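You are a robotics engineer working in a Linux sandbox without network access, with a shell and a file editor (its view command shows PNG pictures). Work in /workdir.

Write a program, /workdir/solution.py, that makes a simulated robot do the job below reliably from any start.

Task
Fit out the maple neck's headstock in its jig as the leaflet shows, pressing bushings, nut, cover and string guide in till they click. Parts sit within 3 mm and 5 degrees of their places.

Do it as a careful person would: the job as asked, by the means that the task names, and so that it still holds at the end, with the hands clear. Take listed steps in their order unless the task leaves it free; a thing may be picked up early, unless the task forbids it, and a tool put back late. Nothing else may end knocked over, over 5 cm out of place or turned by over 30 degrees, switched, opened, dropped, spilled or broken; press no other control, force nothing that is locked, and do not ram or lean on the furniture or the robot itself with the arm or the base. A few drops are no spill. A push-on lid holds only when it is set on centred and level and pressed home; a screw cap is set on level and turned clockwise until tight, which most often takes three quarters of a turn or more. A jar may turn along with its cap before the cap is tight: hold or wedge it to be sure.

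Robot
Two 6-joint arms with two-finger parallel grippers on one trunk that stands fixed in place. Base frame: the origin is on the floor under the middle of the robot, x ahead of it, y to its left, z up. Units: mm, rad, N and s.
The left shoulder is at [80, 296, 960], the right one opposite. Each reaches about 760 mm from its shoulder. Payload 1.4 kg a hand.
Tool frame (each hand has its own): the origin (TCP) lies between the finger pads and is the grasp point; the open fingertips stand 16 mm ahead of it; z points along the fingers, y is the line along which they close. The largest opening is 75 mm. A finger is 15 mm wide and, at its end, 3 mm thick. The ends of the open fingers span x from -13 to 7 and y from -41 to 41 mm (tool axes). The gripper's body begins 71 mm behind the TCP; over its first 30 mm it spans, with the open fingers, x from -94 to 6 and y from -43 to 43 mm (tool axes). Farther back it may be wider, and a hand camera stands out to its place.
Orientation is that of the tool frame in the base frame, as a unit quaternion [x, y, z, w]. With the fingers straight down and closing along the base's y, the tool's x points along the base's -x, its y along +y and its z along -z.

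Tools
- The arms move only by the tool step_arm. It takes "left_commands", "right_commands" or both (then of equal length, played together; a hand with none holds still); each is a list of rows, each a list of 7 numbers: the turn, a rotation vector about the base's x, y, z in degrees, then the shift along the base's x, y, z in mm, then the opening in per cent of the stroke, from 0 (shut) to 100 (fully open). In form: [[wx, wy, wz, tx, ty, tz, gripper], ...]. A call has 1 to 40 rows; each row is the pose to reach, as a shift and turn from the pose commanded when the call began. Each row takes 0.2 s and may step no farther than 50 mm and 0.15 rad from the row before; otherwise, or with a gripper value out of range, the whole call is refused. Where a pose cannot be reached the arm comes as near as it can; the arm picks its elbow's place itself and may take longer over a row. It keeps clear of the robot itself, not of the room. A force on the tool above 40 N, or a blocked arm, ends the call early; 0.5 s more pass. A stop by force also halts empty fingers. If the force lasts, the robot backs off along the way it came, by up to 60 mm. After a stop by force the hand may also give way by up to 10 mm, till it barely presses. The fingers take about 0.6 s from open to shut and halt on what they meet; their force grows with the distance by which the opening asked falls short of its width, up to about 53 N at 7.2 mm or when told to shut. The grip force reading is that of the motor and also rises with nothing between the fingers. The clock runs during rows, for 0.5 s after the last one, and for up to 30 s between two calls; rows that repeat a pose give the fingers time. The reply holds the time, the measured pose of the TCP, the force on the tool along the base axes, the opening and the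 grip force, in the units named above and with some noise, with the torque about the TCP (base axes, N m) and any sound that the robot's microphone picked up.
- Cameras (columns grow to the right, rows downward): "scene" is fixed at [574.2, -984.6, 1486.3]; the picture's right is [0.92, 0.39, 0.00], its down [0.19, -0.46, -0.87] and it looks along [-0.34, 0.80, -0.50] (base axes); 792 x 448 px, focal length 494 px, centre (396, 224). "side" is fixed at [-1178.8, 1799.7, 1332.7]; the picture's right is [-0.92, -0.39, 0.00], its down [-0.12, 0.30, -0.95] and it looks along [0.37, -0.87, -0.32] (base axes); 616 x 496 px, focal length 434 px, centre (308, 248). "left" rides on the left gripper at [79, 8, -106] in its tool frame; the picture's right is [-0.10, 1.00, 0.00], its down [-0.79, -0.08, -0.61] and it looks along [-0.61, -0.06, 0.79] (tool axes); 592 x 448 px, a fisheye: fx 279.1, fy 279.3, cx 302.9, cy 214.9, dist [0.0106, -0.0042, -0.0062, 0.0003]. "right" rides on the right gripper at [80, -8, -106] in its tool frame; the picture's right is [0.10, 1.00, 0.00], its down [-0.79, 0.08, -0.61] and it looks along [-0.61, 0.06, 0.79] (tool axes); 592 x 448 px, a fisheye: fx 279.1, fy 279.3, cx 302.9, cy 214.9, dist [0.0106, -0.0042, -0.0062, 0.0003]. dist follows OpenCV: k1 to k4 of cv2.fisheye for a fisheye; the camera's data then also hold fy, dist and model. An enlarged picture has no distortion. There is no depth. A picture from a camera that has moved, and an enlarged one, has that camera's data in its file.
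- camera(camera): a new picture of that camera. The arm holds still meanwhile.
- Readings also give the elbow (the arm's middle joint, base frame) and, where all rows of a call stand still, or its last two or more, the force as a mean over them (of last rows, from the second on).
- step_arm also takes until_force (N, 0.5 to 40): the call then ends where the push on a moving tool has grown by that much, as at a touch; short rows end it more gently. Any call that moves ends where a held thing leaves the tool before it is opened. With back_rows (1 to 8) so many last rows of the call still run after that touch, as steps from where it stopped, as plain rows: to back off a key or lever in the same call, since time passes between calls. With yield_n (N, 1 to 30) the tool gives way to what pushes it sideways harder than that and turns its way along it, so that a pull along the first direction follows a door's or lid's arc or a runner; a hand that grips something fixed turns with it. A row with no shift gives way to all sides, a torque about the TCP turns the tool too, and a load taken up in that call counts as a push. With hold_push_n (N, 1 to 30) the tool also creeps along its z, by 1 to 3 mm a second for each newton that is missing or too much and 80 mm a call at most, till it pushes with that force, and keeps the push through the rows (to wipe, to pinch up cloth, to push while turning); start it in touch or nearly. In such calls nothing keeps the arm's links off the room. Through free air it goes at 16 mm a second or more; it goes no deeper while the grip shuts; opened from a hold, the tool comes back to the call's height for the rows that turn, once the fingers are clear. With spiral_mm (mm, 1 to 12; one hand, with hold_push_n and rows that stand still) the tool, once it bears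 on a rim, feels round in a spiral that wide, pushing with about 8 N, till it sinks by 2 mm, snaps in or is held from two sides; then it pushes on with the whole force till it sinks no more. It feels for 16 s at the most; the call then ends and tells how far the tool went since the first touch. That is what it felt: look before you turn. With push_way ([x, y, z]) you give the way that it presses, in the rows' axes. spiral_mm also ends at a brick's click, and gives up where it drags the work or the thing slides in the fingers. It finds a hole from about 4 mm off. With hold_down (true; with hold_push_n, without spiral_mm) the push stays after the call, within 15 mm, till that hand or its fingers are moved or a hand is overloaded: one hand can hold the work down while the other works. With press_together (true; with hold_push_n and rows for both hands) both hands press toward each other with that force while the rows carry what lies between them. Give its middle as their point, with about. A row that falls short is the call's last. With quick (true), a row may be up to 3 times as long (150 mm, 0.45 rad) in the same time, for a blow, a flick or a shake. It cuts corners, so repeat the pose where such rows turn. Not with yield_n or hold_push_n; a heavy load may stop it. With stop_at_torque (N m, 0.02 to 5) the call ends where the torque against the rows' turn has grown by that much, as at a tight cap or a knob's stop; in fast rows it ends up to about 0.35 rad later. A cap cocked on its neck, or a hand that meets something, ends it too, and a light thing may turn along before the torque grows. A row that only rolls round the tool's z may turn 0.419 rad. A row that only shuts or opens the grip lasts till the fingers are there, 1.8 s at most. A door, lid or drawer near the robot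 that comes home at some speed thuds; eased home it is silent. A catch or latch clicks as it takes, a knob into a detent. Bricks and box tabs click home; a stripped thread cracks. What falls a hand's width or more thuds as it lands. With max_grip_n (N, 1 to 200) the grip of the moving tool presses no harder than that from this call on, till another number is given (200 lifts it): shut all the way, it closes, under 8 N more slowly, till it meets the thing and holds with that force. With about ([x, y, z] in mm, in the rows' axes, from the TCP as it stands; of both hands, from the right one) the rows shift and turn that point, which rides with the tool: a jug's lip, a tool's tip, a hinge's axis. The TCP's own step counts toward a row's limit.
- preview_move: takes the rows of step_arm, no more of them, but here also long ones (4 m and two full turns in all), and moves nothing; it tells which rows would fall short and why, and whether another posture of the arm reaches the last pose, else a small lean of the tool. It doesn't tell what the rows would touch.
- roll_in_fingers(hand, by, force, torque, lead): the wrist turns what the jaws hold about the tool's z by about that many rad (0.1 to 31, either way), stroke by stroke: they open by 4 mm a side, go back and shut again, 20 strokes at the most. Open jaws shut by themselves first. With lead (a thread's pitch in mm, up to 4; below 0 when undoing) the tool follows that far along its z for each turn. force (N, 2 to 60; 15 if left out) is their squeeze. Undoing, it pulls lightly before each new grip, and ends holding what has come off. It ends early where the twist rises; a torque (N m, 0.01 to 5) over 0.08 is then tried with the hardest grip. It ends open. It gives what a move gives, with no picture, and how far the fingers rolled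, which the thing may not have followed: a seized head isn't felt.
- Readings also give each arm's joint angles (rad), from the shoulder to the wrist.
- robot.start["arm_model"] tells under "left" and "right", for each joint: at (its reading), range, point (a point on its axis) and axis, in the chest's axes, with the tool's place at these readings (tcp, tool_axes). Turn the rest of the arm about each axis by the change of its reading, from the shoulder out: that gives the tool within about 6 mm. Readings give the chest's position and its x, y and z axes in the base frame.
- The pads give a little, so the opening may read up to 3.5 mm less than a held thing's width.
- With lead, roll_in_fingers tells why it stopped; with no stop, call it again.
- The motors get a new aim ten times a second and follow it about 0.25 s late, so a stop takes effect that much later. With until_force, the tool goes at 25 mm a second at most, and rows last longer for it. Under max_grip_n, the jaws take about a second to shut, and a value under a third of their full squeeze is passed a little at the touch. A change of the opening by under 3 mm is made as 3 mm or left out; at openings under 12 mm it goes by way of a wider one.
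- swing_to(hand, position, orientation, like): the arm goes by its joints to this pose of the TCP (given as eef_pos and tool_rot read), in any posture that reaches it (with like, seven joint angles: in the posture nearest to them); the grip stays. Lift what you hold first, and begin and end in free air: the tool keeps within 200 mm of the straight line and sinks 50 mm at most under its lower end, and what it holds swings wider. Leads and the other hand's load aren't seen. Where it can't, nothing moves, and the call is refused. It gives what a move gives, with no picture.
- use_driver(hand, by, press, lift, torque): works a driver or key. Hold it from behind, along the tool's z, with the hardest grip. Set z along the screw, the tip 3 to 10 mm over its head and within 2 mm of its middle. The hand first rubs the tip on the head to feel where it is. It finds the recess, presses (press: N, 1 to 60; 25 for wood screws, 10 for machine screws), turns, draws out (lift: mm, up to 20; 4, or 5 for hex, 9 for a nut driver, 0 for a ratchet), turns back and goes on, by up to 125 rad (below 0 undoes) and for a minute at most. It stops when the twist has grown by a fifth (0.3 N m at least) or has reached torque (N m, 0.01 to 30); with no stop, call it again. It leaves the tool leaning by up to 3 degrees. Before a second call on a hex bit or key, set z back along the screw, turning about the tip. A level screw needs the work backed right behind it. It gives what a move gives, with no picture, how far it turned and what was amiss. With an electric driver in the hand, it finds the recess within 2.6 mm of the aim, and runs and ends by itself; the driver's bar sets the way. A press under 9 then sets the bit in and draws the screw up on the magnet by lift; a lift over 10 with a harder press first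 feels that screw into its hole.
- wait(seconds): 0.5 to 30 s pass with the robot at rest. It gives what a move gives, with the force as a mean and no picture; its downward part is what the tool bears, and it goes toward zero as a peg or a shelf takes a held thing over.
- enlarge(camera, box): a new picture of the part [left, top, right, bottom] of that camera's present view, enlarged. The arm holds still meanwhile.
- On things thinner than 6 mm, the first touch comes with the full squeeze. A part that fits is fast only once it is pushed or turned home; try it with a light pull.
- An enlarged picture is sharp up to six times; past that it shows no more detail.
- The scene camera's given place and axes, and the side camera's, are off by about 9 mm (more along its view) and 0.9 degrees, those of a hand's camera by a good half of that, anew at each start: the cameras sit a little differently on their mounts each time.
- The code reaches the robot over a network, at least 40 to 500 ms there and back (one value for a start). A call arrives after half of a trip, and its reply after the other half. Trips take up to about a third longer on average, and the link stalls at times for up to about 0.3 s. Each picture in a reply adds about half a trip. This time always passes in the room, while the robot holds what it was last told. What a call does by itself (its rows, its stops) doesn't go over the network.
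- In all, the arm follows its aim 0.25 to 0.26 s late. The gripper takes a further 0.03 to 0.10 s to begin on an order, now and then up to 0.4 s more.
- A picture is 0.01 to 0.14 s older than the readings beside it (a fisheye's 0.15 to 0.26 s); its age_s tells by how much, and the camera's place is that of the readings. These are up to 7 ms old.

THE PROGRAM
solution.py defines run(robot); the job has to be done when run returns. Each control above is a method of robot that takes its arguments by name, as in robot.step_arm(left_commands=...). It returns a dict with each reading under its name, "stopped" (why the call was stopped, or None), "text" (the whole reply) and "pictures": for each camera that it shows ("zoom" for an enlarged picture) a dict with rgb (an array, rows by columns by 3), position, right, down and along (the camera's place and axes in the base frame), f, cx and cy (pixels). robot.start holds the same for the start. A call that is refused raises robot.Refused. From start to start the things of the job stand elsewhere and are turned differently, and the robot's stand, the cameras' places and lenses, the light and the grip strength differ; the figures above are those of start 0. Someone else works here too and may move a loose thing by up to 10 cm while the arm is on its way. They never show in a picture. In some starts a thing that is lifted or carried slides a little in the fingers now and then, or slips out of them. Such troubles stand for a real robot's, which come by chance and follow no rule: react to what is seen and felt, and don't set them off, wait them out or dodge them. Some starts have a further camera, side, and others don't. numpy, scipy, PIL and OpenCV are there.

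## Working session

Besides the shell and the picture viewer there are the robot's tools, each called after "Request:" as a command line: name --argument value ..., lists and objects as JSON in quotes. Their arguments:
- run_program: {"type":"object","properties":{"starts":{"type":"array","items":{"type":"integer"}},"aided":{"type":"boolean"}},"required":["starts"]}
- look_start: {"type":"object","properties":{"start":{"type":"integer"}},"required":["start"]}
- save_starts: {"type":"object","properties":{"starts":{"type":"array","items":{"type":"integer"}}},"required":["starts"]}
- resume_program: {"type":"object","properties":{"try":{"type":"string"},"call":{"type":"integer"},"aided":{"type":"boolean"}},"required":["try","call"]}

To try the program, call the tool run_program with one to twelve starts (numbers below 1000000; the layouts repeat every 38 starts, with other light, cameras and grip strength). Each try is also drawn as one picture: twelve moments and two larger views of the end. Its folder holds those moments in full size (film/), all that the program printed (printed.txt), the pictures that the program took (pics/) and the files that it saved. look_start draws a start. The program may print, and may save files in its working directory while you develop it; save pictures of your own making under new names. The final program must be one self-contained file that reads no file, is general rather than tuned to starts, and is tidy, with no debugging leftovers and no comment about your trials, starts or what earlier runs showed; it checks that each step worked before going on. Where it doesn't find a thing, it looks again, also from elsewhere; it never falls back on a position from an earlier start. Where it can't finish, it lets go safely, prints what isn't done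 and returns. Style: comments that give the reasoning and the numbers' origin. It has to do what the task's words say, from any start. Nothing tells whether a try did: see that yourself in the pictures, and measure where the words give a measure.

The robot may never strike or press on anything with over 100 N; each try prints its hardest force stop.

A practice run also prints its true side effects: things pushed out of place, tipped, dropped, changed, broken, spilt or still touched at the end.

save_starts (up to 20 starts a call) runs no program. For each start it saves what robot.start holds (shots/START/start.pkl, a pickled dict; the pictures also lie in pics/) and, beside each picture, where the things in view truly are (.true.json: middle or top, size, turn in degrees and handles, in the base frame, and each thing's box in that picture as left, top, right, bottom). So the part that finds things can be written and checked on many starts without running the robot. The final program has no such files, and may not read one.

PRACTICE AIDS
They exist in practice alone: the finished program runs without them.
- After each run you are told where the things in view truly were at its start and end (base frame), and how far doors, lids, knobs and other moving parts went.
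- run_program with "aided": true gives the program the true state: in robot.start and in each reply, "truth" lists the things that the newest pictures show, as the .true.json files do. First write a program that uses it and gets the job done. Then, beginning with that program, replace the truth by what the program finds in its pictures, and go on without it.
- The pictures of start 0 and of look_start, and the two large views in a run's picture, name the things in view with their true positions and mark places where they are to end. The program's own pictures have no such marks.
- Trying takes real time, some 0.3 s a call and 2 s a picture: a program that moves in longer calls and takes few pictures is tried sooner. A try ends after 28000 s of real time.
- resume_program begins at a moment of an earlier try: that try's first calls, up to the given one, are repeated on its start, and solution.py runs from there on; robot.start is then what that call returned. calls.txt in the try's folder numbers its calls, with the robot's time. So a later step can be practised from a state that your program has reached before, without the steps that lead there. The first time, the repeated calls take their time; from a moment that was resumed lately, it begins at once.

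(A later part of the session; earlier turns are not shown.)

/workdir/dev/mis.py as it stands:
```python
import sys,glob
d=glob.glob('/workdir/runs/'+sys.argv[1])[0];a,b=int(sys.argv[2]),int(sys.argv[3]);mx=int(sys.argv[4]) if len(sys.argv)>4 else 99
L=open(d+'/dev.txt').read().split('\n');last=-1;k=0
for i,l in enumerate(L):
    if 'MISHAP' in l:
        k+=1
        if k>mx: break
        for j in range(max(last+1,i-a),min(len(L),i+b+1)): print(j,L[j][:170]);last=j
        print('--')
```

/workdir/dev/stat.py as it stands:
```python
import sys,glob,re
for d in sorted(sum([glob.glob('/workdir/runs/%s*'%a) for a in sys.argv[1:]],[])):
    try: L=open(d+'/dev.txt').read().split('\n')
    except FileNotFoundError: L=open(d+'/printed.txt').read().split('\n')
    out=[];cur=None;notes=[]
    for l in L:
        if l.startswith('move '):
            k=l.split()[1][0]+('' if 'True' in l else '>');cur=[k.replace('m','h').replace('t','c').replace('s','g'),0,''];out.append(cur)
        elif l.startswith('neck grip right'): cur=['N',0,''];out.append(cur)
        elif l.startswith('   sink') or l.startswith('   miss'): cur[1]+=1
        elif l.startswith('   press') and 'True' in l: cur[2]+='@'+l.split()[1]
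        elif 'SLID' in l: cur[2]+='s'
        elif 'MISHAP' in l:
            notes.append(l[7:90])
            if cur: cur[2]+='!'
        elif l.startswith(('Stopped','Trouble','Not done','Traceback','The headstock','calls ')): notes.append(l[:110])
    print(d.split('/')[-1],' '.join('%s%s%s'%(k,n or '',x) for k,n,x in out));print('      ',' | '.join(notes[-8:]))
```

Request:
run_program --starts '[152,153,154,155,156,157,158,159,160,161,162,163]' --aided true

```text
start 152: the program ran to its end; ended at 2657 s after 1437 calls; force stops 0; side effects: none; picture: runs/053_start152/film.png
truly, at the start (base frame, mm): fretted maple neck middle [406.0, 137.0, 753.0], turned -90.0 degrees; gold machine head middle [500.0, 94.0, 760.0], turned -75.0 degrees; gold machine head middle [508.0, 4.0, 760.0], turned -113.0 degrees; gold machine head middle [575.0, -28.0, 760.0], turned 179.0 degrees; gold machine head middle [534.0, -140.0, 760.0], turned -105.0 degrees; gold machine head middle [704.0, -242.0, 760.0], turned -175.0 degrees; gold machine head middle [530.0, -186.0, 760.0], turned 97.0 degrees; gold bushing middle [537.0, 444.0, 757.0], turned -85.0 degrees; gold bushing middle [525.0, 413.0, 757.0], turned -90.0 degrees; gold bushing middle [525.0, 376.0, 757.0], turned -90.0 degrees; gold bushing middle [535.0, 343.0, 757.0], turned -84.0 degrees; gold bushing middle [523.0, 311.0, 757.0], turned -77.0 degrees; gold bushing middle [514.0, 262.0, 757.0], turned -92.0 degrees; truss rod cover middle [525.0, 215.0, 753.0], turned -90.0 degrees; silver string guide middle [525.0, 173.0, 753.0], turned -90.0 degrees; white string nut middle [525.0, 137.0, 757.0], turned -90.0 degrees
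truly, at the end (base frame, mm): fretted maple neck middle [624.0, 103.0, 784.0], turned -90.0 degrees; gold machine head middle [659.0, -152.0, 777.0], turned -90.0 degrees; gold machine head middle [659.0, -190.0, 777.0], turned -90.0 degrees; gold machine head middle [591.0, -152.0, 777.0], turned 90.0 degrees; gold machine head middle [659.0, -114.0, 777.0], turned -90.0 degrees; gold machine head middle [591.0, -190.0, 777.0], turned 90.0 degrees; gold machine head middle [591.0, -114.0, 777.0], turned 90.0 degrees; gold bushing middle [603.0, -152.0, 783.0], turned 173.0 degrees; gold bushing middle [645.0, -114.0, 783.0], turned 163.0 degrees; gold bushing middle [646.0, -190.0, 783.0], turned 165.0 degrees; gold bushing middle [603.0, -114.0, 783.0], turned 167.0 degrees; gold bushing middle [604.0, -190.0, 783.0], turned -106.0 degrees; gold bushing middle [645.0, -152.0, 783.0], turned -138.0 degrees; truss rod cover middle [624.0, -76.0, 783.0], turned -90.0 degrees; silver string guide middle [624.0, -133.0, 786.0], turned 121.0 degrees; white string nut middle [624.0, -37.0, 797.0], turned -90.0 degrees
Trouble with the string guide: no string guide is to be found where the hands can take it.
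Trouble with the string guide: no string guide is to be found where the hands can take it.
The headstock is fitted out.
calls 1437 pics 559 real 1969 s cpu 346 s

start 153: the program ran to its end; ended at 1217 s after 684 calls; force stops 0; side effects: none; picture: runs/053_start153/film.png
truly, at the start (base frame, mm): fretted maple neck middle [375.0, -33.0, 753.0], turned -88.0 degrees; gold machine head middle [459.0, -73.0, 760.0], turned 143.0 degrees; gold machine head middle [493.0, -153.0, 760.0], turned -99.0 degrees; gold machine head middle [466.0, -207.0, 760.0], turned -97.0 degrees; gold machine head middle [499.0, -258.0, 760.0], turned -122.0 degrees; gold machine head middle [639.0, -431.0, 760.0], turned 34.0 degrees; gold machine head middle [481.0, -359.0, 760.0], turned -99.0 degrees; gold bushing middle [465.0, 310.0, 757.0], turned -96.0 degrees; gold bushing middle [464.0, 259.0, 757.0], turned -92.0 degrees; gold bushing middle [483.0, 220.0, 757.0], turned 16.0 degrees; gold bushing middle [475.0, 189.0, 757.0], turned -90.0 degrees; gold bushing middle [463.0, 145.0, 757.0], turned -84.0 degrees; gold bushing middle [475.0, 115.0, 757.0], turned -90.0 degrees; truss rod cover middle [475.0, 65.0, 753.0], turned -90.0 degrees; silver string guide middle [475.0, 23.0, 753.0], turned -90.0 degrees; white string nut middle [475.0, -13.0, 757.0], turned -90.0 degrees
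truly, at the end (base frame, mm): fretted maple neck middle [574.0, -47.0, 784.0], turned -90.0 degrees; gold machine head middle [541.0, -264.0, 777.0], turned 90.0 degrees; gold machine head middle [609.0, -340.0, 777.0], turned -90.0 degrees; gold machine head middle [609.0, -302.0, 777.0], turned -90.0 degrees; gold machine head middle [541.0, -302.0, 777.0], turned 90.0 degrees; gold machine head middle [541.0, -340.0, 777.0], turned 90.0 degrees; gold machine head middle [609.0, -264.0, 777.0], turned -90.0 degrees; gold bushing middle [553.0, -264.0, 783.0], turned -115.0 degrees; gold bushing middle [595.0, -340.0, 783.0], turned 132.0 degrees; gold bushing middle [553.0, -340.0, 783.0], turned -13.0 degrees; gold bushing middle [553.0, -302.0, 783.0], turned -75.0 degrees; gold bushing middle [595.0, -302.0, 783.0], turned -133.0 degrees; gold bushing middle [595.0, -264.0, 783.0], turned -150.0 degrees; truss rod cover middle [574.0, -226.0, 783.0], turned -90.0 degrees; silver string guide middle [574.0, -283.0, 786.0], turned -134.0 degrees; white string nut middle [574.0, -187.0, 797.0], turned -90.0 degrees
The headstock is fitted out.
calls 684 pics 153 real 909 s cpu 81 s

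start 154: the program ran to its end; ended at 1765 s after 903 calls; force stops 0; side effects: none; picture: runs/053_start154/film.png
truly, at the start (base frame, mm): fretted maple neck middle [417.0, -57.0, 753.0], turned -92.0 degrees; gold machine head middle [565.0, 137.0, 760.0], turned 175.0 degrees; gold machine head middle [543.0, -101.0, 760.0], turned 167.0 degrees; gold machine head middle [512.0, -13.0, 760.0], turned -131.0 degrees; gold machine head middle [555.0, -394.0, 760.0], turned -144.0 degrees; gold machine head middle [543.0, -184.0, 760.0], turned 16.0 degrees; gold machine head middle [536.0, -269.0, 760.0], turned 109.0 degrees; gold bushing middle [511.0, 359.0, 757.0], turned -85.0 degrees; gold bushing middle [530.0, 308.0, 757.0], turned -77.0 degrees; gold bushing middle [526.0, 269.0, 757.0], turned -88.0 degrees; gold bushing middle [525.0, 239.0, 757.0], turned -90.0 degrees; truss rod cover middle [525.0, 115.0, 753.0], turned -90.0 degrees; white string nut middle [525.0, 37.0, 757.0], turned -90.0 degrees
truly, at the end (base frame, mm): fretted maple neck middle [624.0, 3.0, 784.0], turned -90.0 degrees; gold machine head middle [591.0, -290.0, 777.0], turned 90.0 degrees; gold machine head middle [591.0, -252.0, 777.0], turned 90.0 degrees; gold machine head middle [659.0, -252.0, 777.0], turned -90.0 degrees; gold machine head middle [659.0, -214.0, 777.0], turned -90.0 degrees; gold machine head middle [659.0, -290.0, 777.0], turned -90.0 degrees; gold machine head middle [591.0, -214.0, 777.0], turned 90.0 degrees; gold bushing middle [646.0, -252.0, 783.0], turned -165.0 degrees; gold bushing middle [646.0, -214.0, 783.0], turned -139.0 degrees; gold bushing middle [604.0, -290.0, 783.0], turned -135.0 degrees;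 gold bushing middle [604.0, -214.0, 783.0], turned -135.0 degrees; gold bushing middle [604.0, -252.0, 783.0], turned -170.0 degrees; gold bushing middle [646.0, -290.0, 783.0], turned -59.0 degrees; truss rod cover middle [625.0, -176.0, 783.0], turned -90.0 degrees; silver string guide middle [625.0, -233.0, 786.0], turned -119.0 degrees; white string nut middle [624.0, -137.0, 797.0], turned -90.0 degrees
The headstock is fitted out.
calls 903 pics 204 real 1376 s cpu 230 s

start 155: the program ran to its end; ended at 1933 s after 998 calls; force stops 0; side effects: none; picture: runs/053_start155/film.png
truly, at the start (base frame, mm): fretted maple neck middle [415.0, 17.0, 753.0], turned -91.0 degrees; gold machine head middle [540.0, -34.0, 760.0], turned -6.0 degrees; gold machine head middle [502.0, -92.0, 760.0], turned -88.0 degrees; gold machine head middle [507.0, -156.0, 760.0], turned -99.0 degrees; gold machine head middle [531.0, -198.0, 760.0], turned -89.0 degrees; gold machine head middle [550.0, -254.0, 760.0], turned -53.0 degrees; gold machine head middle [515.0, -380.0, 760.0], turned 90.0 degrees; gold bushing middle [512.0, 362.0, 757.0], turned -92.0 degrees; gold bushing middle [523.0, 326.0, 757.0], turned -98.0 degrees; gold bushing middle [530.0, 295.0, 757.0], turned -95.0 degrees; gold bushing middle [525.0, 239.0, 757.0], turned -89.0 degrees; gold bushing middle [514.0, 202.0, 757.0], turned -96.0 degrees; gold bushing middle [533.0, 168.0, 757.0], turned -83.0 degrees; truss rod cover middle [525.0, 115.0, 753.0], turned -90.0 degrees; silver string guide middle [525.0, 73.0, 753.0], turned -90.0 degrees; white string nut middle [525.0, 37.0, 757.0], turned -90.0 degrees
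truly, at the end (base frame, mm): fretted maple neck middle [625.0, 3.0, 784.0], turned -90.0 degrees; gold machine head middle [591.0, -291.0, 777.0], turned 90.0 degrees; gold machine head middle [659.0, -253.0, 777.0], turned -90.0 degrees; gold machine head middle [659.0, -291.0, 777.0], turned -90.0 degrees; gold machine head middle [659.0, -215.0, 777.0], turned -90.0 degrees; gold machine head middle [591.0, -253.0, 777.0], turned 90.0 degrees; gold machine head middle [591.0, -215.0, 777.0], turned 90.0 degrees; gold bushing middle [604.0, -214.0, 783.0], turned -167.0 degrees; gold bushing middle [604.0, -252.0, 783.0], turned -130.0 degrees; gold bushing middle [604.0, -290.0, 783.0], turned -91.0 degrees; gold bushing middle [646.0, -252.0, 783.0], turned -179.0 degrees; gold bushing middle [646.0, -214.0, 783.0], turned -180.0 degrees; gold bushing middle [646.0, -290.0, 783.0], turned 175.0 degrees; truss rod cover middle [625.0, -176.0, 783.0], turned -90.0 degrees; silver string guide middle [625.0, -233.0, 786.0], turned -134.0 degrees; white string nut middle [625.0, -137.0, 797.0], turned -90.0 degrees
The headstock is fitted out.
calls 998 pics 180 real 1352 s cpu 108 s

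start 156: the program ran to its end; ended at 1923 s after 1055 calls; force stops 0; side effects: none; picture: runs/053_start156/film.png
truly, at the start (base frame, mm): fretted maple neck middle [380.0, 52.0, 753.0], turned -90.0 degrees; gold machine head middle [493.0, 11.0, 760.0], turned 142.0 degrees; gold machine head middle [469.0, -43.0, 760.0], turned -100.0 degrees; gold machine head middle [463.0, -97.0, 760.0], turned -88.0 degrees; gold machine head middle [312.0, -87.0, 760.0], turned 175.0 degrees; gold machine head middle [419.0, -328.0, 760.0], turned 145.0 degrees; gold machine head middle [474.0, -198.0, 760.0], turned 96.0 degrees; gold bushing middle [483.0, 404.0, 757.0], turned -85.0 degrees; gold bushing middle [476.0, 371.0, 757.0], turned -101.0 degrees; gold bushing middle [483.0, 320.0, 757.0], turned -92.0 degrees; gold bushing middle [475.0, 289.0, 757.0], turned -90.0 degrees; gold bushing middle [487.0, 255.0, 757.0], turned -93.0 degrees; gold bushing middle [475.0, 215.0, 757.0], turned -90.0 degrees; truss rod cover middle [475.0, 165.0, 753.0], turned -90.0 degrees; silver string guide middle [475.0, 123.0, 753.0], turned -90.0 degrees; white string nut middle [475.0, 87.0, 757.0], turned -90.0 degrees
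truly, at the end (base frame, mm): fretted maple neck middle [574.0, 52.0, 784.0], turned -90.0 degrees; gold machine head middle [541.0, -241.0, 777.0], turned 90.0 degrees; gold machine head middle [609.0, -203.0, 777.0], turned -90.0 degrees; gold machine head middle [609.0, -165.0, 777.0], turned -90.0 degrees; gold machine head middle [541.0, -203.0, 777.0], turned 90.0 degrees; gold machine head middle [609.0, -241.0, 777.0], turned -90.0 degrees; gold machine head middle [541.0, -165.0, 777.0], turned 90.0 degrees; gold bushing middle [595.0, -165.0, 783.0], turned -178.0 degrees; gold bushing middle [553.0, -241.0, 783.0], turned -147.0 degrees; gold bushing middle [553.0, -203.0, 783.0], turned -110.0 degrees; gold bushing middle [553.0, -165.0, 783.0], turned -179.0 degrees; gold bushing middle [595.0, -241.0, 783.0], turned 176.0 degrees; gold bushing middle [595.0, -203.0, 783.0], turned -63.0 degrees; truss rod cover middle [574.0, -127.0, 783.0], turned -90.0 degrees; silver string guide middle [574.0, -184.0, 786.0], turned -119.0 degrees; white string nut middle [574.0, -88.0, 797.0], turned -90.0 degrees
Trouble with the bushings: the right arm cannot reach [ 591. -219.  858.].
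The headstock is fitted out.
calls 1055 pics 238 real 1412 s cpu 130 s

start 157: the program ran to its end; ended at 1547 s after 707 calls; force stops 0; side effects: none; picture: runs/053_start157/film.png
truly, at the start (base frame, mm): fretted maple neck middle [307.0, 2.0, 753.0], turned -90.0 degrees; gold machine head middle [445.0, -334.0, 760.0], turned -18.0 degrees; gold machine head middle [453.0, -18.0, 760.0], turned 96.0 degrees; gold machine head middle [395.0, -259.0, 760.0], turned -86.0 degrees; gold machine head middle [392.0, -187.0, 760.0], turned 165.0 degrees; gold machine head middle [401.0, -122.0, 760.0], turned -62.0 degrees; gold machine head middle [469.0, -120.0, 760.0], turned -167.0 degrees; gold bushing middle [430.0, 362.0, 757.0], turned -78.0 degrees; gold bushing middle [430.0, 326.0, 757.0], turned -86.0 degrees; gold bushing middle [418.0, 292.0, 757.0], turned -94.0 degrees; gold bushing middle [418.0, 246.0, 757.0], turned -94.0 degrees; gold bushing middle [419.0, 209.0, 757.0], turned -96.0 degrees; gold bushing middle [415.0, 155.0, 757.0], turned -96.0 degrees; truss rod cover middle [425.0, 115.0, 753.0], turned -90.0 degrees; silver string guide middle [425.0, 73.0, 753.0], turned -90.0 degrees; white string nut middle [425.0, 37.0, 757.0], turned -90.0 degrees
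truly, at the end (base frame, mm): fretted maple neck middle [525.0, 2.0, 784.0], turned -90.0 degrees; gold machine head middle [559.0, -291.0, 777.0], turned -90.0 degrees; gold machine head middle [491.0, -253.0, 777.0], turned 90.0 degrees; gold machine head middle [559.0, -253.0, 777.0], turned -90.0 degrees; gold machine head middle [491.0, -215.0, 777.0], turned 90.0 degrees; gold machine head middle [559.0, -215.0, 777.0], turned -90.0 degrees; gold machine head middle [491.0, -291.0, 777.0], turned 90.0 degrees; gold bushing middle [505.0, -215.0, 783.0], turned 101.0 degrees; gold bushing middle [505.0, -253.0, 783.0], turned 101.0 degrees; gold bushing middle [505.0, -291.0, 783.0], turned -170.0 degrees; gold bushing middle [547.0, -291.0, 783.0], turned 176.0 degrees; gold bushing middle [547.0, -253.0, 783.0], turned 171.0 degrees; gold bushing middle [547.0, -215.0, 783.0], turned -154.0 degrees; truss rod cover middle [526.0, -177.0, 783.0], turned -90.0 degrees; silver string guide middle [526.0, -234.0, 786.0], turned -135.0 degrees; white string nut middle [525.0, -138.0, 797.0], turned -90.0 degrees
The headstock is fitted out.
calls 707 pics 156 real 1084 s cpu 83 s

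start 158: the program ran to its end; ended at 1484 s after 839 calls; force stops 0; side effects: none; picture: runs/053_start158/film.png
truly, at the start (base frame, mm): fretted maple neck middle [424.0, -29.0, 753.0], turned -93.0 degrees; gold machine head middle [522.0, 28.0, 760.0], turned 149.0 degrees; gold machine head middle [536.0, -42.0, 760.0], turned -130.0 degrees; gold machine head middle [535.0, -105.0, 760.0], turned -87.0 degrees; gold machine head middle [522.0, -143.0, 760.0], turned -82.0 degrees; gold machine head middle [605.0, -316.0, 760.0], turned -77.0 degrees; gold machine head middle [535.0, -246.0, 760.0], turned 132.0 degrees; gold bushing middle [518.0, 399.0, 757.0], turned -92.0 degrees; gold bushing middle [511.0, 366.0, 757.0], turned -92.0 degrees; gold bushing middle [533.0, 324.0, 757.0], turned -93.0 degrees; gold bushing middle [525.0, 289.0, 757.0], turned -90.0 degrees; gold bushing middle [525.0, 252.0, 757.0], turned -90.0 degrees; gold bushing middle [514.0, 218.0, 757.0], turned -86.0 degrees; truss rod cover middle [525.0, 165.0, 753.0], turned -90.0 degrees; silver string guide middle [525.0, 123.0, 753.0], turned -90.0 degrees; white string nut middle [525.0, 87.0, 757.0], turned -90.0 degrees
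truly, at the end (base frame, mm): fretted maple neck middle [624.0, 53.0, 784.0], turned -90.0 degrees; gold machine head middle [591.0, -203.0, 777.0], turned 90.0 degrees; gold machine head middle [591.0, -241.0, 777.0], turned 90.0 degrees; gold machine head middle [659.0, -165.0, 777.0], turned -90.0 degrees; gold machine head middle [659.0, -203.0, 777.0], turned -90.0 degrees; gold machine head middle [659.0, -241.0, 777.0], turned -90.0 degrees; gold machine head middle [591.0, -165.0, 777.0], turned 90.0 degrees; gold bushing middle [603.0, -202.0, 783.0], turned 148.0 degrees; gold bushing middle [603.0, -240.0, 783.0], turned 177.0 degrees; gold bushing middle [645.0, -202.0, 783.0], turned 176.0 degrees; gold bushing middle [645.0, -164.0, 783.0], turned -165.0 degrees; gold bushing middle [603.0, -164.0, 783.0], turned 180.0 degrees; gold bushing middle [645.0, -240.0, 783.0], turned -177.0 degrees; truss rod cover middle [624.0, -126.0, 783.0], turned -90.0 degrees; silver string guide middle [624.0, -183.0, 786.0], turned -122.0 degrees; white string nut middle [624.0, -87.0, 797.0], turned -90.0 degrees
The headstock is fitted out.
calls 839 pics 176 real 1125 s cpu 99 s

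start 159: the program ran to its end; ended at 1364 s after 764 calls; force stops 0; side effects: none; picture: runs/053_start159/film.png
truly, at the start (base frame, mm): fretted maple neck middle [356.0, -10.0, 753.0], turned -90.0 degrees; gold machine head middle [440.0, -76.0, 760.0], turned 11.0 degrees; gold machine head middle [441.0, 3.0, 760.0], turned 75.0 degrees; gold machine head middle [433.0, -139.0, 760.0], turned -82.0 degrees; gold machine head middle [464.0, -190.0, 760.0], turned 115.0 degrees; gold machine head middle [460.0, -272.0, 760.0], turned 10.0 degrees; gold machine head middle [528.0, -370.0, 760.0], turned -35.0 degrees; gold bushing middle [465.0, 354.0, 757.0], turned -84.0 degrees; gold bushing middle [469.0, 321.0, 757.0], turned -104.0 degrees; gold bushing middle [466.0, 274.0, 757.0], turned -90.0 degrees; gold bushing middle [475.0, 239.0, 757.0], turned -90.0 degrees; gold bushing middle [488.0, 208.0, 757.0], turned -89.0 degrees; gold bushing middle [481.0, 156.0, 757.0], turned -86.0 degrees; truss rod cover middle [475.0, 115.0, 753.0], turned -90.0 degrees; silver string guide middle [475.0, 73.0, 753.0], turned -90.0 degrees; white string nut middle [475.0, 37.0, 757.0], turned -90.0 degrees
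truly, at the end (base frame, mm): fretted maple neck middle [574.0, 2.0, 784.0], turned -90.0 degrees; gold machine head middle [609.0, -291.0, 777.0], turned -90.0 degrees; gold machine head middle [541.0, -253.0, 777.0], turned 90.0 degrees; gold machine head middle [609.0, -215.0, 777.0], turned -90.0 degrees; gold machine head middle [541.0, -215.0, 777.0], turned 90.0 degrees; gold machine head middle [541.0, -291.0, 777.0], turned 90.0 degrees; gold machine head middle [609.0, -253.0, 777.0], turned -90.0 degrees; gold bushing middle [553.0, -215.0, 783.0], turned -99.0 degrees; gold bushing middle [553.0, -291.0, 783.0], turned -103.0 degrees; gold bushing middle [595.0, -215.0, 783.0], turned -164.0 degrees; gold bushing middle [595.0, -253.0, 783.0], turned -165.0 degrees; gold bushing middle [595.0, -291.0, 783.0], turned -178.0 degrees; gold bushing middle [553.0, -253.0, 783.0], turned -104.0 degrees; truss rod cover middle [574.0, -177.0, 783.0], turned -90.0 degrees; silver string guide middle [574.0, -234.0, 786.0], turned -135.0 degrees; white string nut middle [574.0, -138.0, 797.0], turned -90.0 degrees
The headstock is fitted out.
calls 764 pics 160 real 1075 s cpu 95 s

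start 160: the program ran to its end; ended at 1318 s after 676 calls; force stops 0; side effects: none; picture: runs/053_start160/film.png
truly, at the start (base frame, mm): fretted maple neck middle [273.0, -46.0, 753.0], turned -90.0 degrees; gold machine head middle [366.0, -180.0, 760.0], turned -64.0 degrees; gold machine head middle [350.0, -118.0, 760.0], turned -170.0 degrees; gold machine head middle [296.0, -419.0, 760.0], turned 89.0 degrees; gold machine head middle [363.0, -255.0, 760.0], turned -81.0 degrees; gold machine head middle [373.0, -324.0, 760.0], turned -87.0 degrees; gold machine head middle [515.0, -427.0, 760.0], turned 115.0 degrees; gold bushing middle [385.0, 303.0, 757.0], turned -98.0 degrees; gold bushing middle [364.0, 261.0, 757.0], turned -93.0 degrees; gold bushing middle [375.0, 226.0, 757.0], turned -90.0 degrees; gold bushing middle [363.0, 193.0, 757.0], turned -85.0 degrees; gold bushing middle [383.0, 149.0, 757.0], turned -78.0 degrees; gold bushing middle [375.0, 115.0, 757.0], turned -90.0 degrees; truss rod cover middle [375.0, 65.0, 753.0], turned -90.0 degrees; silver string guide middle [375.0, 23.0, 753.0], turned -90.0 degrees; white string nut middle [375.0, -13.0, 757.0], turned -90.0 degrees
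truly, at the end (base frame, mm): fretted maple neck middle [474.0, -47.0, 784.0], turned -90.0 degrees; gold machine head middle [509.0, -303.0, 777.0], turned -90.0 degrees; gold machine head middle [441.0, -341.0, 777.0], turned 90.0 degrees; gold machine head middle [441.0, -265.0, 777.0], turned 90.0 degrees; gold machine head middle [509.0, -265.0, 777.0], turned -90.0 degrees; gold machine head middle [509.0, -341.0, 777.0], turned -90.0 degrees; gold machine head middle [441.0, -303.0, 777.0], turned 90.0 degrees; gold bushing middle [453.0, -264.0, 783.0], turned 96.0 degrees; gold bushing middle [453.0, -340.0, 783.0], turned 131.0 degrees; gold bushing middle [453.0, -302.0, 783.0], turned 150.0 degrees; gold bushing middle [495.0, -340.0, 783.0], turned -143.0 degrees; gold bushing middle [495.0, -302.0, 783.0], turned -93.0 degrees; gold bushing middle [495.0, -264.0, 783.0], turned -165.0 degrees; truss rod cover middle [474.0, -226.0, 783.0], turned -90.0 degrees; silver string guide middle [474.0, -283.0, 786.0], turned -134.0 degrees; white string nut middle [474.0, -187.0, 797.0], turned -90.0 degrees
The headstock is fitted out.
calls 676 pics 152 real 976 s cpu 76 s

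start 161: the program ran to its end; ended at 1243 s after 676 calls; force stops 0; side effects: none; picture: runs/053_start161/film.png
truly, at the start (base frame, mm): fretted maple neck middle [277.0, 29.0, 753.0], turned -88.0 degrees; gold machine head middle [418.0, -6.0, 760.0], turned -169.0 degrees; gold machine head middle [376.0, -95.0, 760.0], turned -123.0 degrees; gold machine head middle [293.0, -360.0, 760.0], turned 155.0 degrees; gold machine head middle [377.0, -235.0, 760.0], turned -93.0 degrees; gold machine head middle [411.0, -396.0, 760.0], turned -70.0 degrees; gold machine head middle [385.0, -335.0, 760.0], turned 15.0 degrees; gold bushing middle [383.0, 350.0, 757.0], turned -97.0 degrees; gold bushing middle [361.0, 309.0, 757.0], turned -91.0 degrees; gold bushing middle [375.0, 276.0, 757.0], turned -90.0 degrees; gold bushing middle [367.0, 234.0, 757.0], turned -86.0 degrees; gold bushing middle [367.0, 200.0, 757.0], turned -91.0 degrees; gold bushing middle [375.0, 165.0, 757.0], turned -90.0 degrees; truss rod cover middle [375.0, 115.0, 753.0], turned -90.0 degrees; silver string guide middle [375.0, 73.0, 753.0], turned -90.0 degrees; white string nut middle [375.0, 37.0, 757.0], turned -90.0 degrees
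truly, at the end (base frame, mm): fretted maple neck middle [474.0, 3.0, 784.0], turned -90.0 degrees; gold machine head middle [441.0, -253.0, 777.0], turned 90.0 degrees; gold machine head middle [509.0, -291.0, 777.0], turned -90.0 degrees; gold machine head middle [441.0, -291.0, 777.0], turned 90.0 degrees; gold machine head middle [509.0, -215.0, 777.0], turned -90.0 degrees; gold machine head middle [509.0, -253.0, 777.0], turned -90.0 degrees; gold machine head middle [441.0, -215.0, 777.0], turned 90.0 degrees; gold bushing middle [453.0, -252.0, 783.0], turned 115.0 degrees; gold bushing middle [495.0, -290.0, 783.0], turned 149.0 degrees; gold bushing middle [453.0, -214.0, 783.0], turned 165.0 degrees; gold bushing middle [453.0, -290.0, 783.0], turned 106.0 degrees; gold bushing middle [495.0, -252.0, 783.0], turned -150.0 degrees; gold bushing middle [495.0, -214.0, 783.0], turned -146.0 degrees; truss rod cover middle [474.0, -176.0, 783.0], turned -89.0 degrees; silver string guide middle [474.0, -233.0, 786.0], turned -120.0 degrees; white string nut middle [474.0, -137.0, 797.0], turned -90.0 degrees
The headstock is fitted out.
calls 676 pics 151 real 923 s cpu 83 s

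start 162: the program ran to its end; ended at 1548 s after 812 calls; force stops 0; side effects: none; picture: runs/053_start162/film.png
truly, at the start (base frame, mm): fretted maple neck middle [378.0, -29.0, 753.0], turned -91.0 degrees; gold machine head middle [512.0, 14.0, 760.0], turned -173.0 degrees; gold machine head middle [463.0, 9.0, 760.0], turned 148.0 degrees; gold machine head middle [480.0, -120.0, 760.0], turned -121.0 degrees; gold machine head middle [479.0, -189.0, 760.0], turned 140.0 degrees; gold machine head middle [465.0, -55.0, 760.0], turned 98.0 degrees; gold machine head middle [601.0, -330.0, 760.0], turned -103.0 degrees; gold bushing middle [475.0, 414.0, 757.0], turned -94.0 degrees; gold bushing middle [488.0, 381.0, 757.0], turned -86.0 degrees; gold bushing middle [472.0, 340.0, 757.0], turned -87.0 degrees; gold bushing middle [483.0, 301.0, 757.0], turned -82.0 degrees; gold bushing middle [469.0, 257.0, 757.0], turned -84.0 degrees; gold bushing middle [486.0, 220.0, 757.0], turned -89.0 degrees; truss rod cover middle [475.0, 165.0, 753.0], turned -90.0 degrees; silver string guide middle [475.0, 123.0, 753.0], turned -90.0 degrees; white string nut middle [475.0, 87.0, 757.0], turned -90.0 degrees
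truly, at the end (base frame, mm): fretted maple neck middle [575.0, 53.0, 784.0], turned -90.0 degrees; gold machine head middle [541.0, -240.0, 777.0], turned 90.0 degrees; gold machine head middle [541.0, -202.0, 777.0], turned 90.0 degrees; gold machine head middle [609.0, -202.0, 777.0], turned -90.0 degrees; gold machine head middle [609.0, -240.0, 777.0], turned -90.0 degrees; gold machine head middle [541.0, -164.0, 777.0], turned 90.0 degrees; gold machine head middle [609.0, -164.0, 777.0], turned -90.0 degrees; gold bushing middle [596.0, -240.0, 783.0], turned 99.0 degrees; gold bushing middle [554.0, -202.0, 783.0], turned 156.0 degrees; gold bushing middle [554.0, -240.0, 783.0], turned -145.0 degrees; gold bushing middle [554.0, -164.0, 783.0], turned 149.0 degrees; gold bushing middle [596.0, -164.0, 783.0], turned -168.0 degrees; gold bushing middle [596.0, -202.0, 783.0], turned 167.0 degrees; truss rod cover middle [575.0, -126.0, 783.0], turned -90.0 degrees; silver string guide middle [575.0, -183.0, 786.0], turned -121.0 degrees; white string nut middle [575.0, -87.0, 797.0], turned -90.0 degrees
The headstock is fitted out.
calls 812 pics 182 real 1136 s cpu 107 s

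start 163: the program ran to its end; ended at 1657 s after 844 calls; force stops 0; side effects: none; picture: runs/053_start163/film.png
truly, at the start (base frame, mm): fretted maple neck middle [317.0, -125.0, 753.0], turned -92.0 degrees; gold machine head middle [441.0, -124.0, 760.0], turned -30.0 degrees; gold machine head middle [395.0, -211.0, 760.0], turned -9.0 degrees; gold machine head middle [449.0, -223.0, 760.0], turned -113.0 degrees; gold machine head middle [430.0, -288.0, 760.0], turned -102.0 degrees; gold machine head middle [421.0, -505.0, 760.0], turned -119.0 degrees; gold machine head middle [409.0, -346.0, 760.0], turned -157.0 degrees; gold bushing middle [434.0, 245.0, 757.0], turned -94.0 degrees; gold bushing middle [425.0, 213.0, 757.0], turned -90.0 degrees; gold bushing middle [425.0, 176.0, 757.0], turned -90.0 degrees; gold bushing middle [425.0, 139.0, 757.0], turned -90.0 degrees; gold bushing middle [419.0, 107.0, 757.0], turned -98.0 degrees; gold bushing middle [432.0, 68.0, 757.0], turned -88.0 degrees; truss rod cover middle [425.0, 15.0, 753.0], turned -90.0 degrees; silver string guide middle [425.0, -27.0, 753.0], turned -90.0 degrees; white string nut middle [425.0, -66.0, 757.0], turned -92.0 degrees
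truly, at the end (base frame, mm): fretted maple neck middle [525.0, -97.0, 784.0], turned -90.0 degrees; gold machine head middle [559.0, -391.0, 777.0], turned -90.0 degrees; gold machine head middle [491.0, -315.0, 777.0], turned 90.0 degrees; gold machine head middle [491.0, -391.0, 777.0], turned 90.0 degrees; gold machine head middle [559.0, -353.0, 777.0], turned -90.0 degrees; gold machine head middle [559.0, -315.0, 777.0], turned -90.0 degrees; gold machine head middle [491.0, -353.0, 777.0], turned 90.0 degrees; gold bushing middle [503.0, -352.0, 783.0], turned 165.0 degrees; gold bushing middle [503.0, -314.0, 783.0], turned 151.0 degrees; gold bushing middle [545.0, -390.0, 783.0], turned 166.0 degrees; gold bushing middle [545.0, -314.0, 783.0], turned -135.0 degrees; gold bushing middle [545.0, -352.0, 783.0], turned -128.0 degrees; gold bushing middle [503.0, -390.0, 783.0], turned 175.0 degrees; truss rod cover middle [525.0, -276.0, 783.0], turned -89.0 degrees; silver string guide middle [524.0, -333.0, 786.0], turned -134.0 degrees; white string nut middle [525.0, -237.0, 797.0], turned -90.0 degrees
Trouble with the bushings: the right arm cannot reach [ 554. -315.  840.].
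The headstock is fitted out.
calls 844 pics 222 real 1256 s cpu 122 s
```

```bash
cd /workdir; python3 dev/stat.py 053; for s in 156 163; do grep -A32 "^Trouble" runs/053_start$s/dev.txt | grep "File\|Failure" | cut -c1-120; done
```

```text
053_start152 h1 h1 h1s h1 h1 h> h1 N1 b> b3@19 b> b! b1@19 b> b2@19 b> b3@19 b> b3@19 b> b2@19 n> n2@14 c> c2@14 g1! g> g2@14
       the bushing is no longer where it was | the string guide does not stand in its hole | Trouble with the string guide: no string guide is to be found where the hands can take it. | Traceback (most recent call last): | Trouble with the string guide: no string guide is to be found where the hands can take it. | Traceback (most recent call last): | The headstock is fitted out. | calls 1437 pics 559 real 1969 s cpu 346 s
053_start153 h1 h1 h1 h1 h1 h1 N3 b1@19 b1@25 b> b1@19 b> b1@19 b> b1@19 b> b1@19 n1@9 c1@14 g2@9
       The headstock is fitted out. | calls 684 pics 153 real 909 s cpu 81 s
053_start154 h1 h! h1 h1 h1 h1 h> h1 N3 b> b2@19 b> b1@19 b> b! b1@19 b>s b1@19 b> b1@19 b> b1@25 n1!! n1@25 c> c1@14 g1@14
       the machine head has turned in the fingers | the right arm cannot reach [ 649. -273.  814.] | the nut does not stand in its hole | the nut does not stand in its hole | The headstock is fitted out. | calls 903 pics 204 real 1376 s cpu 230 s
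053_start155 h1 h1 h1 h1 h1 h1 N1 b> b1! b7! b b1@19 b> b3@19 b> b2@19 b> b2@25 b> b1@25 b> b1@19 n3@19 c> c2@14 g1@14
       the bushing does not stand in its hole | the bushing does not go in | The headstock is fitted out. | calls 998 pics 180 real 1352 s cpu 108 s
053_start156 h1 h1 h1 h1 h1 h1 N1 b> b2! b6s@19 b> b1! b4!!!!!!!!!! b> b1@19 b> b1@19 b> b1@19 b> b1@19 b> b! b1@19 n2@19 c> c2@14 g5@9
       the right arm cannot reach [ 591. -219.  858.] | the right arm cannot reach [ 591. -219.  858.] | the right arm cannot reach [ 591. -219.  858.] | Trouble with the bushings: the right arm cannot reach [ 591. -219.  858.]. | Traceback (most recent call last): | the bushing is no longer where it was | The headstock is fitted out. | calls 1055 pics 238 real 1412 s cpu 130 s
053_start157 h1 h1 h1 h1 h1 h1 N5 b1@14 b> b1@19 b> b1@19 b> b2@19 b> b1@19 b> b1@25 n1@14 c1@14 g1@9
       The headstock is fitted out. | calls 707 pics 156 real 1084 s cpu 83 s
053_start158 h1 h1 h1 h1 h1 h1 N2 b> b1@19 b> b2@25 b> b1@19 b> b1@19 b> b1@19 b> b1@25 n1! n2! n1!@9 c> c1@14 g1@14
       the nut does not stand in its hole | the nut does not stand in its hole | the nut does not stand in its hole | The headstock is fitted out. | calls 839 pics 176 real 1125 s cpu 99 s
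053_start159 h1 h1 h1 h1 h1 h1 N2 b> b1@19 b> b2@19 b> b1@19 b> b2@19 b> b2@14 b> b3@19 n2@19 c1@14 g1@19
       The headstock is fitted out. | calls 764 pics 160 real 1075 s cpu 95 s
053_start160 h1 h1 h1 h1 h1 h1 N2 b1@25 b1@19 b1@19 b> b1@19 b> b1@25 b> b2@19 n2@14 c1@14 g1@14
       The headstock is fitted out. | calls 676 pics 152 real 976 s cpu 76 s
053_start161 h1 h1 h1 h1 h1 h2 N1 b1@25 b1@19 b> b1@25 b> b2@25 b> b1@19 b> b1@25 n1@14 c1@19 g1@14
       The headstock is fitted out. | calls 676 pics 151 real 923 s cpu 83 s
053_start162 h1 h1 h1 h2 h1 h1 N! N2 b> b1@19 b> b2@19 b> b1@19 b> b1@19 b> b1@19 b> b1@19 n1@19 c> c2@14 g2@9
       a move was stopped: stopped in row 6 (left hand): the held thing left the tool; the | The headstock is fitted out. | calls 812 pics 182 real 1136 s cpu 107 s
053_start163 h1 h1 h1 h1 h1 h1 N2 b1s!!!!!!!!!!!! b> b1@19 b1@19 b> b2@19 b> b! b1@25 b> b1@19 b> b> b1@19 n1@14 c1@9 g1@14
       the right arm cannot reach [ 554. -315.  840.] | the right arm cannot reach [ 554. -315.  840.] | the right arm cannot reach [ 554. -315.  840.] | Trouble with the bushings: the right arm cannot reach [ 554. -315.  840.]. | Traceback (most recent call last): | the right arm cannot reach [ 513. -315.  814.] | The headstock is fitted out. | calls 844 pics 222 real 1256 s cpu 122 s
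  File "solution.py", line 2227, in run
  File "solution.py", line 2216, in <lambda>
  File "solution.py", line 2189, in fit_on_neck
  File "solution.py", line 2163, in fill
  File "solution.py", line 1871, in install
    raise Failure(mishap)
<run_path>.Failure: the right arm cannot reach [ 591. -219.  858.]
  File "solution.py", line 2227, in run
  File "solution.py", line 2216, in <lambda>
  File "solution.py", line 2189, in fit_on_neck
  File "solution.py", line 2163, in fill
  File "solution.py", line 1871, in install
    raise Failure(mishap)
<run_path>.Failure: the right arm cannot reach [ 554. -315.  840.]
```

```bash
cd /workdir; python3 dev/mis.py 053_start163 22 1 2; python3 dev/mis.py 053_start156 14 3 4 | cut -c1-150;
```

```text
180 post [-1.38  0.06 -0.04 -0.01 -0.   -0.  ] 0.51 113
181 == checkpoint 3 call 238
182 move bushing [436.75  66.06 751.79  -0.02  -0.01   0.44] cost 0.19 right [ 554.32 -316.8   778.34    0.16   -0.07  -44.33] True tilt 15 lean 0
183    see bushing [437.19  66.66 751.76  -0.     0.01   0.44] 0.97 151
184    land 7 [ 1.3  -0.46  0.57] [-3.05 -0.78 -3.1 ]
185    grip [-0.71 -1.25 -0.4 ] 13.0
186    held [ 0.74 -0.46  0.1   2.63  2.83 -0.  ] 0.41 96
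187    SLID [ 0.51 -0.35  1.24 13.28 -3.26 -0.11] 0.75 88
188    base [ 0.08 -0.17 -0.43 -0.14  0.23 -0.1 ] 1.00 113
189    post [0.47 0.11 0.02] 0.87 118
190    land 1 [0.6  0.46 1.21] [0. 0. 0.]
191    land   [-1.9  -0.75  0.79] [ -0.21 -11.71  -0.03]
192    touch  [-1.99 -0.95 -0.04] [ -0.32 -11.88  -0.05]
193    slide  [-0.91 -0.78 -0.48] [ -0.35 -11.93   0.14]
194    right  [-2.2  -2.64 -6.6 ] [-0.73  1.2   0.06]
195    sink   [ 0.58  1.54 -4.9 ] [ 0.61 -0.27 -0.04]
196    thread [ 0.37  0.57 12.67  0.08 -0.58  0.04]
197    thread [ 0.61  1.65 12.25  0.39 -0.49  0.03]
198    thread [-1.83  1.73 12.07  0.23  0.15  0.03]
199    thread [ 1.22  0.23 11.65  0.29 -0.25 -0.01]
200    thread [-1.8   2.51 11.29  0.66 -0.3   0.39]
201    thread [ 0.39  0.63 10.38  0.29 -0.27 -0.09]
202 MISHAP the right arm cannot reach [ 554. -315.  831.]
203 MISHAP the right arm cannot reach [ 554. -315.  840.]
--
204 MISHAP the right arm cannot reach [ 554. -315.  840.]
--
200    land 1 [ 0.01  0.34 -0.18] [0. 0. 0.]
201    land   [-0.56 -1.56  2.18] [ 9.96 -5.96 -0.11]
202    touch  [-0.32 -4.01 -2.96] [ 9.79 -6.1  -0.15]
203    slide  [ 1.6   0.89 -2.86] [10.42 -6.38 -0.12]
204    right  [  1.19   1.03 -13.06] [-0.24 -0.54 -0.23]
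205    sink   [  0.58   0.01 -13.78] [-0.36 -0.37 -0.2 ]
206    thread [ 0.25  0.28  2.07 -0.04 -0.13  0.12]
207    thread [ 0.01  0.35  2.4   0.06  0.15 -0.  ]
208    line [ 0.58  0.28  0.01 -0.1   0.1  -0.08] 0.98 130
209    see bushing [ 596.02 -183.79  780.09    0.26    0.06  -91.39] 0.99 93
210    line [ 0.18 -0.17 -0.23 -0.15  0.19  0.22] 0.97 100
211    see bushing [ 595.45 -179.48  780.09    0.1    -0.05  -91.39] 1.00 105
212    line [ 0.5  -0.   -0.27 -0.14  0.09 -0.06] 0.99 161
213    see bushing [ 596.28 -181.19  780.09    0.13   -0.04  -91.39] 0.96 103
214 MISHAP the bushing does not stand in its hole
215    see bushing [ 596.5  -181.07  780.09    0.09   -0.04  -91.39] 0.97 107
216 move bushing [ 596.5  -181.07  780.09    0.09   -0.04  -91.39] cost 2.61 right [ 592.93 -181.47  778.08    0.07    0.05  -91.39] True tilt 20 lean
217    see bushing [ 597.27 -178.37  780.1     0.14   -0.1   -91.39] 0.85 108
--
307    land 1 [-0.71 -0.31 -0.79] [0. 0. 0.]
308    land   [-1.35  0.64  2.79] [  0.12 -11.92   0.08]
309    touch  [-2.16 -0.67 -1.96] [ -0.24 -11.82  -0.07]
310    slide  [ 1.88  1.21 -1.23] [  0.04 -12.22   0.17]
311    right  [  0.62  -0.1  -13.18] [-0.42  0.14 -0.12]
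312    sink   [ -0.39   0.02 -13.61] [-0.26  0.25  0.24]
313    thread [-0.06  0.27  3.26  0.09  0.13  0.19]
314    thread [ 0.29 -0.05  3.41  0.26 -0.09  0.1 ]
315    line [ 0.13  0.18 -0.19 -0.08  0.17  0.06] 0.98 101
316    see bushing [ 595.05 -221.26  780.04    0.2    -0.01  -31.39] 0.95 112
317    line [ 0.58  0.59  0.57 -0.01  0.14  0.09] 0.91 94
318    see bushing [ 594.72 -217.68  780.04    0.07   -0.09  -31.39] 0.99 103
319    line [-0.25  0.24 -0.24 -0.19  0.2   0.03] 0.99 148
320    see bushing [ 595.41 -219.48  780.04    0.13   -0.05  -31.39] 0.95 110
321 MISHAP the bushing does not stand in its hole
322    see bushing [ 595.65 -218.47  780.04    0.13   -0.06  -31.39] 0.95 106
323 move bushing [ 595.65 -218.47  780.04    0.13   -0.06  -31.39] cost 2.66 right [ 592.01 -219.46  778.03    0.08    0.04  -76.39] True tilt 20 lean
324    see bushing [ 595.59 -218.36  780.05    0.18   -0.11  -31.39] 0.87 94
--
364    thread [-1.88 -3.8   7.9  -0.64  0.25  0.12]
365    thread [-1.19 -4.28  7.1  -0.64  0.18 -0.13]
366    held [ 0.01  0.05  0.06  1.12 -1.31  0.  ] 1.00 114
367    base [ 1.47  0.29  0.45 -0.14  0.1   0.08] 1.00 75
368    post [-0.34 -0.47  0.  ] 0.92 116
369    land 7 [-0.69 -0.49 -1.02] [1.63 1.04 1.78]
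370    land   [ 0.59 -0.77  3.02] [10.38  6.05 -0.03]
371    touch  [ 0.46 -4.73 -7.59] [ 9.63  5.91 -0.32]
372    slide  [-5.52 -1.58 -9.54] [9.71 6.61 0.38]
373    right  [ -6.32  -0.21 -14.71] [-0.59  0.92  0.24]
374    sink   [ -4.47  -5.21 -15.6 ] [-1.32  0.81  0.31]
375    held [ 0.01  0.    0.01  0.06 -0.15  0.  ] 1.00 115
376    base [ 2.65  1.05  0.6  -0.    0.06  0.03] 0.99 72
377    post [-0.29 -0.39  0.  ] 0.93 113
378 MISHAP the right arm cannot reach [ 591. -212.  825.]
379 MISHAP the right arm cannot reach [ 591. -219.  858.]
380 MISHAP the right arm cannot reach [ 591. -219.  858.]
381 MISHAP the right arm cannot reach [ 591. -219.  858.]
--
382 MISHAP the right arm cannot reach [ 591. -219.  858.]
--
```

```bash
cd /workdir; grep -n -B16 -A3 "cannot reach \[ 513" runs/053_start163/dev.txt | cut -c1-160; python3 dev/mis.py 053_start154 12 2 4 | cut -c1-160
```

```text
374-move bushing [428.3  211.17 751.79   0.02   0.06   0.44] cost 1.33 left [339.78 -11.16 739.28   0.     0.   -60.  ] False tilt 5 lean 0
375-   see bushing [428.43 211.02 751.79   0.01   0.15   0.44] 0.97 155
376-   land 1 [-0.76 -0.74 -1.03] [0. 0. 0.]
377-   grip [ 1.01 -0.52  0.95] 13.0
378-   held [ 0.31  0.1   0.26 -1.13  1.14 -0.  ] 0.94 107
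379-move bushing [339.13 -10.64 739.28   0.     0.   -60.  ] cost 0.10 right [ 512.32 -317.29  778.25    0.2     0.08 -134.33] True tilt 5 lean 0
380-   see bushing [341.13 -10.61 739.27  -0.08   0.02 -59.99] 0.98 153
381-   land 2 [-0.1   0.73 -0.37] [-0.54 -1.23 -0.74]
382-   grip [-0.41  0.59  0.41] 13.0
383-   held [ 0.23  0.57  0.38 11.32  9.04  0.04] 0.74 90
384-   base [-0.89  0.21 -0.25 -0.06  0.19 -0.16] 0.99 126
385-   post [-0.61 -0.07  0.01] 0.98 114
386-   land 1 [ 0.31  0.57 -0.21] [0. 0. 0.]
387-   land   [2.42 0.18 2.21] [ 0.06 12.18 -0.31]
388-   touch  [ 1.79  0.62 -2.02] [ 0.13 12.22 -0.2 ]
389-   slide  [ 0.29  1.05 -2.16] [ 0.01 11.96  0.34]
390:MISHAP the right arm cannot reach [ 513. -315.  814.]
391-   held [-0.03  0.05  0.03 -0.31  0.26 -0.  ] 0.73 85
392-move bushing [ 418.06 -334.58  739.47   -0.     -0.   -120.  ] cost 0.25 right [ 512.32 -317.29  778.25    0.2     0.05 -119.33] True tilt 10 lean 0
393-   see bushing [ 416.75 -334.45  739.46   -0.01    0.02 -120.  ] 0.94 152
75    land   [3.14 0.7  1.63] [ 5.56 -5.55 -0.21]
76    touch  [ 1.68  0.11 -1.51] [ 5.39 -5.38 -0.25]
77    slide  [-0.84 -0.97 -4.08] [ 5.26 -5.57 -0.06]
78    right  [-1.42 -2.08 -5.23] [-0.12  0.   -0.14]
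79    sink   [-1.5  -0.81 -5.81] [-0.19  0.44 -0.01]
80    line [ 0.71  0.06  0.15  0.12 -0.12  0.01] 0.97 155
81    seated machine head [ 0.01 -0.16 -0.04  0.05 -0.31  0.25] 0.91 201
82 move machine head [500.34   7.95 740.    -0.05  -0.01 -38.91] cost 1.41 right [ 651.76 -236.03  756.77   -0.01   -0.06    1.84] True tilt 35 lean 0
83    see machine head [499.57   8.26 739.98  -0.16  -0.13 -39.35] 0.84 238
84    land 2 [-0.83 -0.19 -2.01] [-1.34  0.04 -1.5 ]
85    grip [ 1.81 -0.33  1.18] 4.6
86    held [ 0.13 -0.2  -0.02  0.15  0.34  0.89] 0.12 181
87 MISHAP the machine head has turned in the fingers
88    held [ 1.07  0.43  3.04 -0.23  0.56  0.27] 0.87 192
89 move machine head [ 540.08 -320.38  739.68    0.      0.    -75.  ] cost 1.57 right [ 651.76 -236.03  756.77   -0.01   -0.06    1.84] True tilt 35 lean 0
--
304    held [ 0.02  0.11 -0.06  0.66  1.74 -0.  ] 0.99 104
305 move bushing [407.28   1.5  739.47   0.     0.     0.  ] cost 0.89 right [ 652.49 -273.72  778.26    0.14   -0.05  -43.07] True tilt 30 lean 0
306    see bushing [408.71   2.   739.45   0.01  -0.    -0.  ] 0.98 155
307    land 3 [-0.8   0.21 -0.11] [-0.9   0.15 -0.08]
308    grip [ 0.41  0.71 -0.12] 13.0
309    held [ 0.48  0.04  0.69  8.85 -3.33 -0.  ] 0.72 120
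310    base [ 0.55 -0.53 -0.19 -0.07  0.16  0.09] 0.96 53
311    post [-0.19 -0.1  -0.  ] 0.90 116
312    land 8 [-0.43 -0.23 -1.4 ] [0.29 0.6  0.98]
313    land   [-1.64  0.46  3.4 ] [  0.33 -12.06  -0.05]
314    touch  [-3.74 -1.73 -2.03] [ -0.33 -11.83  -0.16]
315    slide  [-2.56 -1.55 -2.04] [ -0.69 -11.56  -0.03]
316 MISHAP the right arm cannot reach [ 649. -273.  814.]
317    held [-0.07  0.49  0.46 -9.37  3.7   0.16] 0.97 118
318 move bushing [ 519.67 -294.25  739.65    0.      0.     30.  ] cost 1.18 right [ 652.49 -273.72  778.26    0.08   -0.12   31.93] True tilt 30 lean 0
--
458    land 1 [ 0.75  0.59 -1.24] [0. 0. 0.]
459    land   [-0.77 -2.56  3.24] [-4.98  0.04 -0.21]
460    touch  [-1.76 -3.26 -1.9 ] [-5.22  0.24 -0.3 ]
461    slide  [-1.11  2.02 -2.19] [-4.55  0.25  0.14]
462    right  [-1.26  2.87 -5.45] [0.06 0.06 0.38]
463    sink   [-1.12  0.6  -4.86] [-0.07  0.31 -0.25]
464    line [-1.43  0.77 -0.   -0.    0.22 -0.13] 1.00 76
465    see nut [ 624.06 -122.74  794.24   -8.83    0.69    1.74] 0.79 250
466    line [-0.03  0.21  0.29  0.01  0.05  0.04] 0.96 68
467    see nut [ 624.71 -121.15  794.26   11.94    0.86    2.51] 0.79 250
468    line [-0.55  0.44  0.09  0.07  0.13 -0.08] 1.00 72
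469    see nut [ 624.82 -122.03  793.72    0.06    0.3     2.11] 0.96 251
470 MISHAP the nut does not stand in its hole
471    see nut [ 624.91 -121.49  793.74    0.09    0.23    2.11] 0.96 250
472    line [-1.21  1.    0.4   0.1   0.13 -0.1 ] 1.00 77
--
473    see nut [ 624.13 -122.72  794.23   -8.5     0.72    1.71] 0.79 250
474    line [-0.27  0.19  0.11  0.01  0.07 -0.07] 0.96 69
475    see nut [ 624.65 -121.21  794.33   12.36    1.08    2.71] 0.78 250
476    line [-0.32  0.25  0.2   0.03  0.09  0.07] 1.00 72
477    see nut [ 624.81 -122.03  793.72    0.07    0.29    2.08] 0.96 251
478 MISHAP the nut does not stand in its hole
479    see nut [ 624.84 -121.65  793.72    0.04    0.32    1.97] 0.96 251
480 move nut [ 624.84 -121.65  793.72    0.04    0.32    1.97] cost 2.39 right [ 626.33 -121.84  791.8     0.1    -0.09    1.93] True tilt 35 lean 0
--
```

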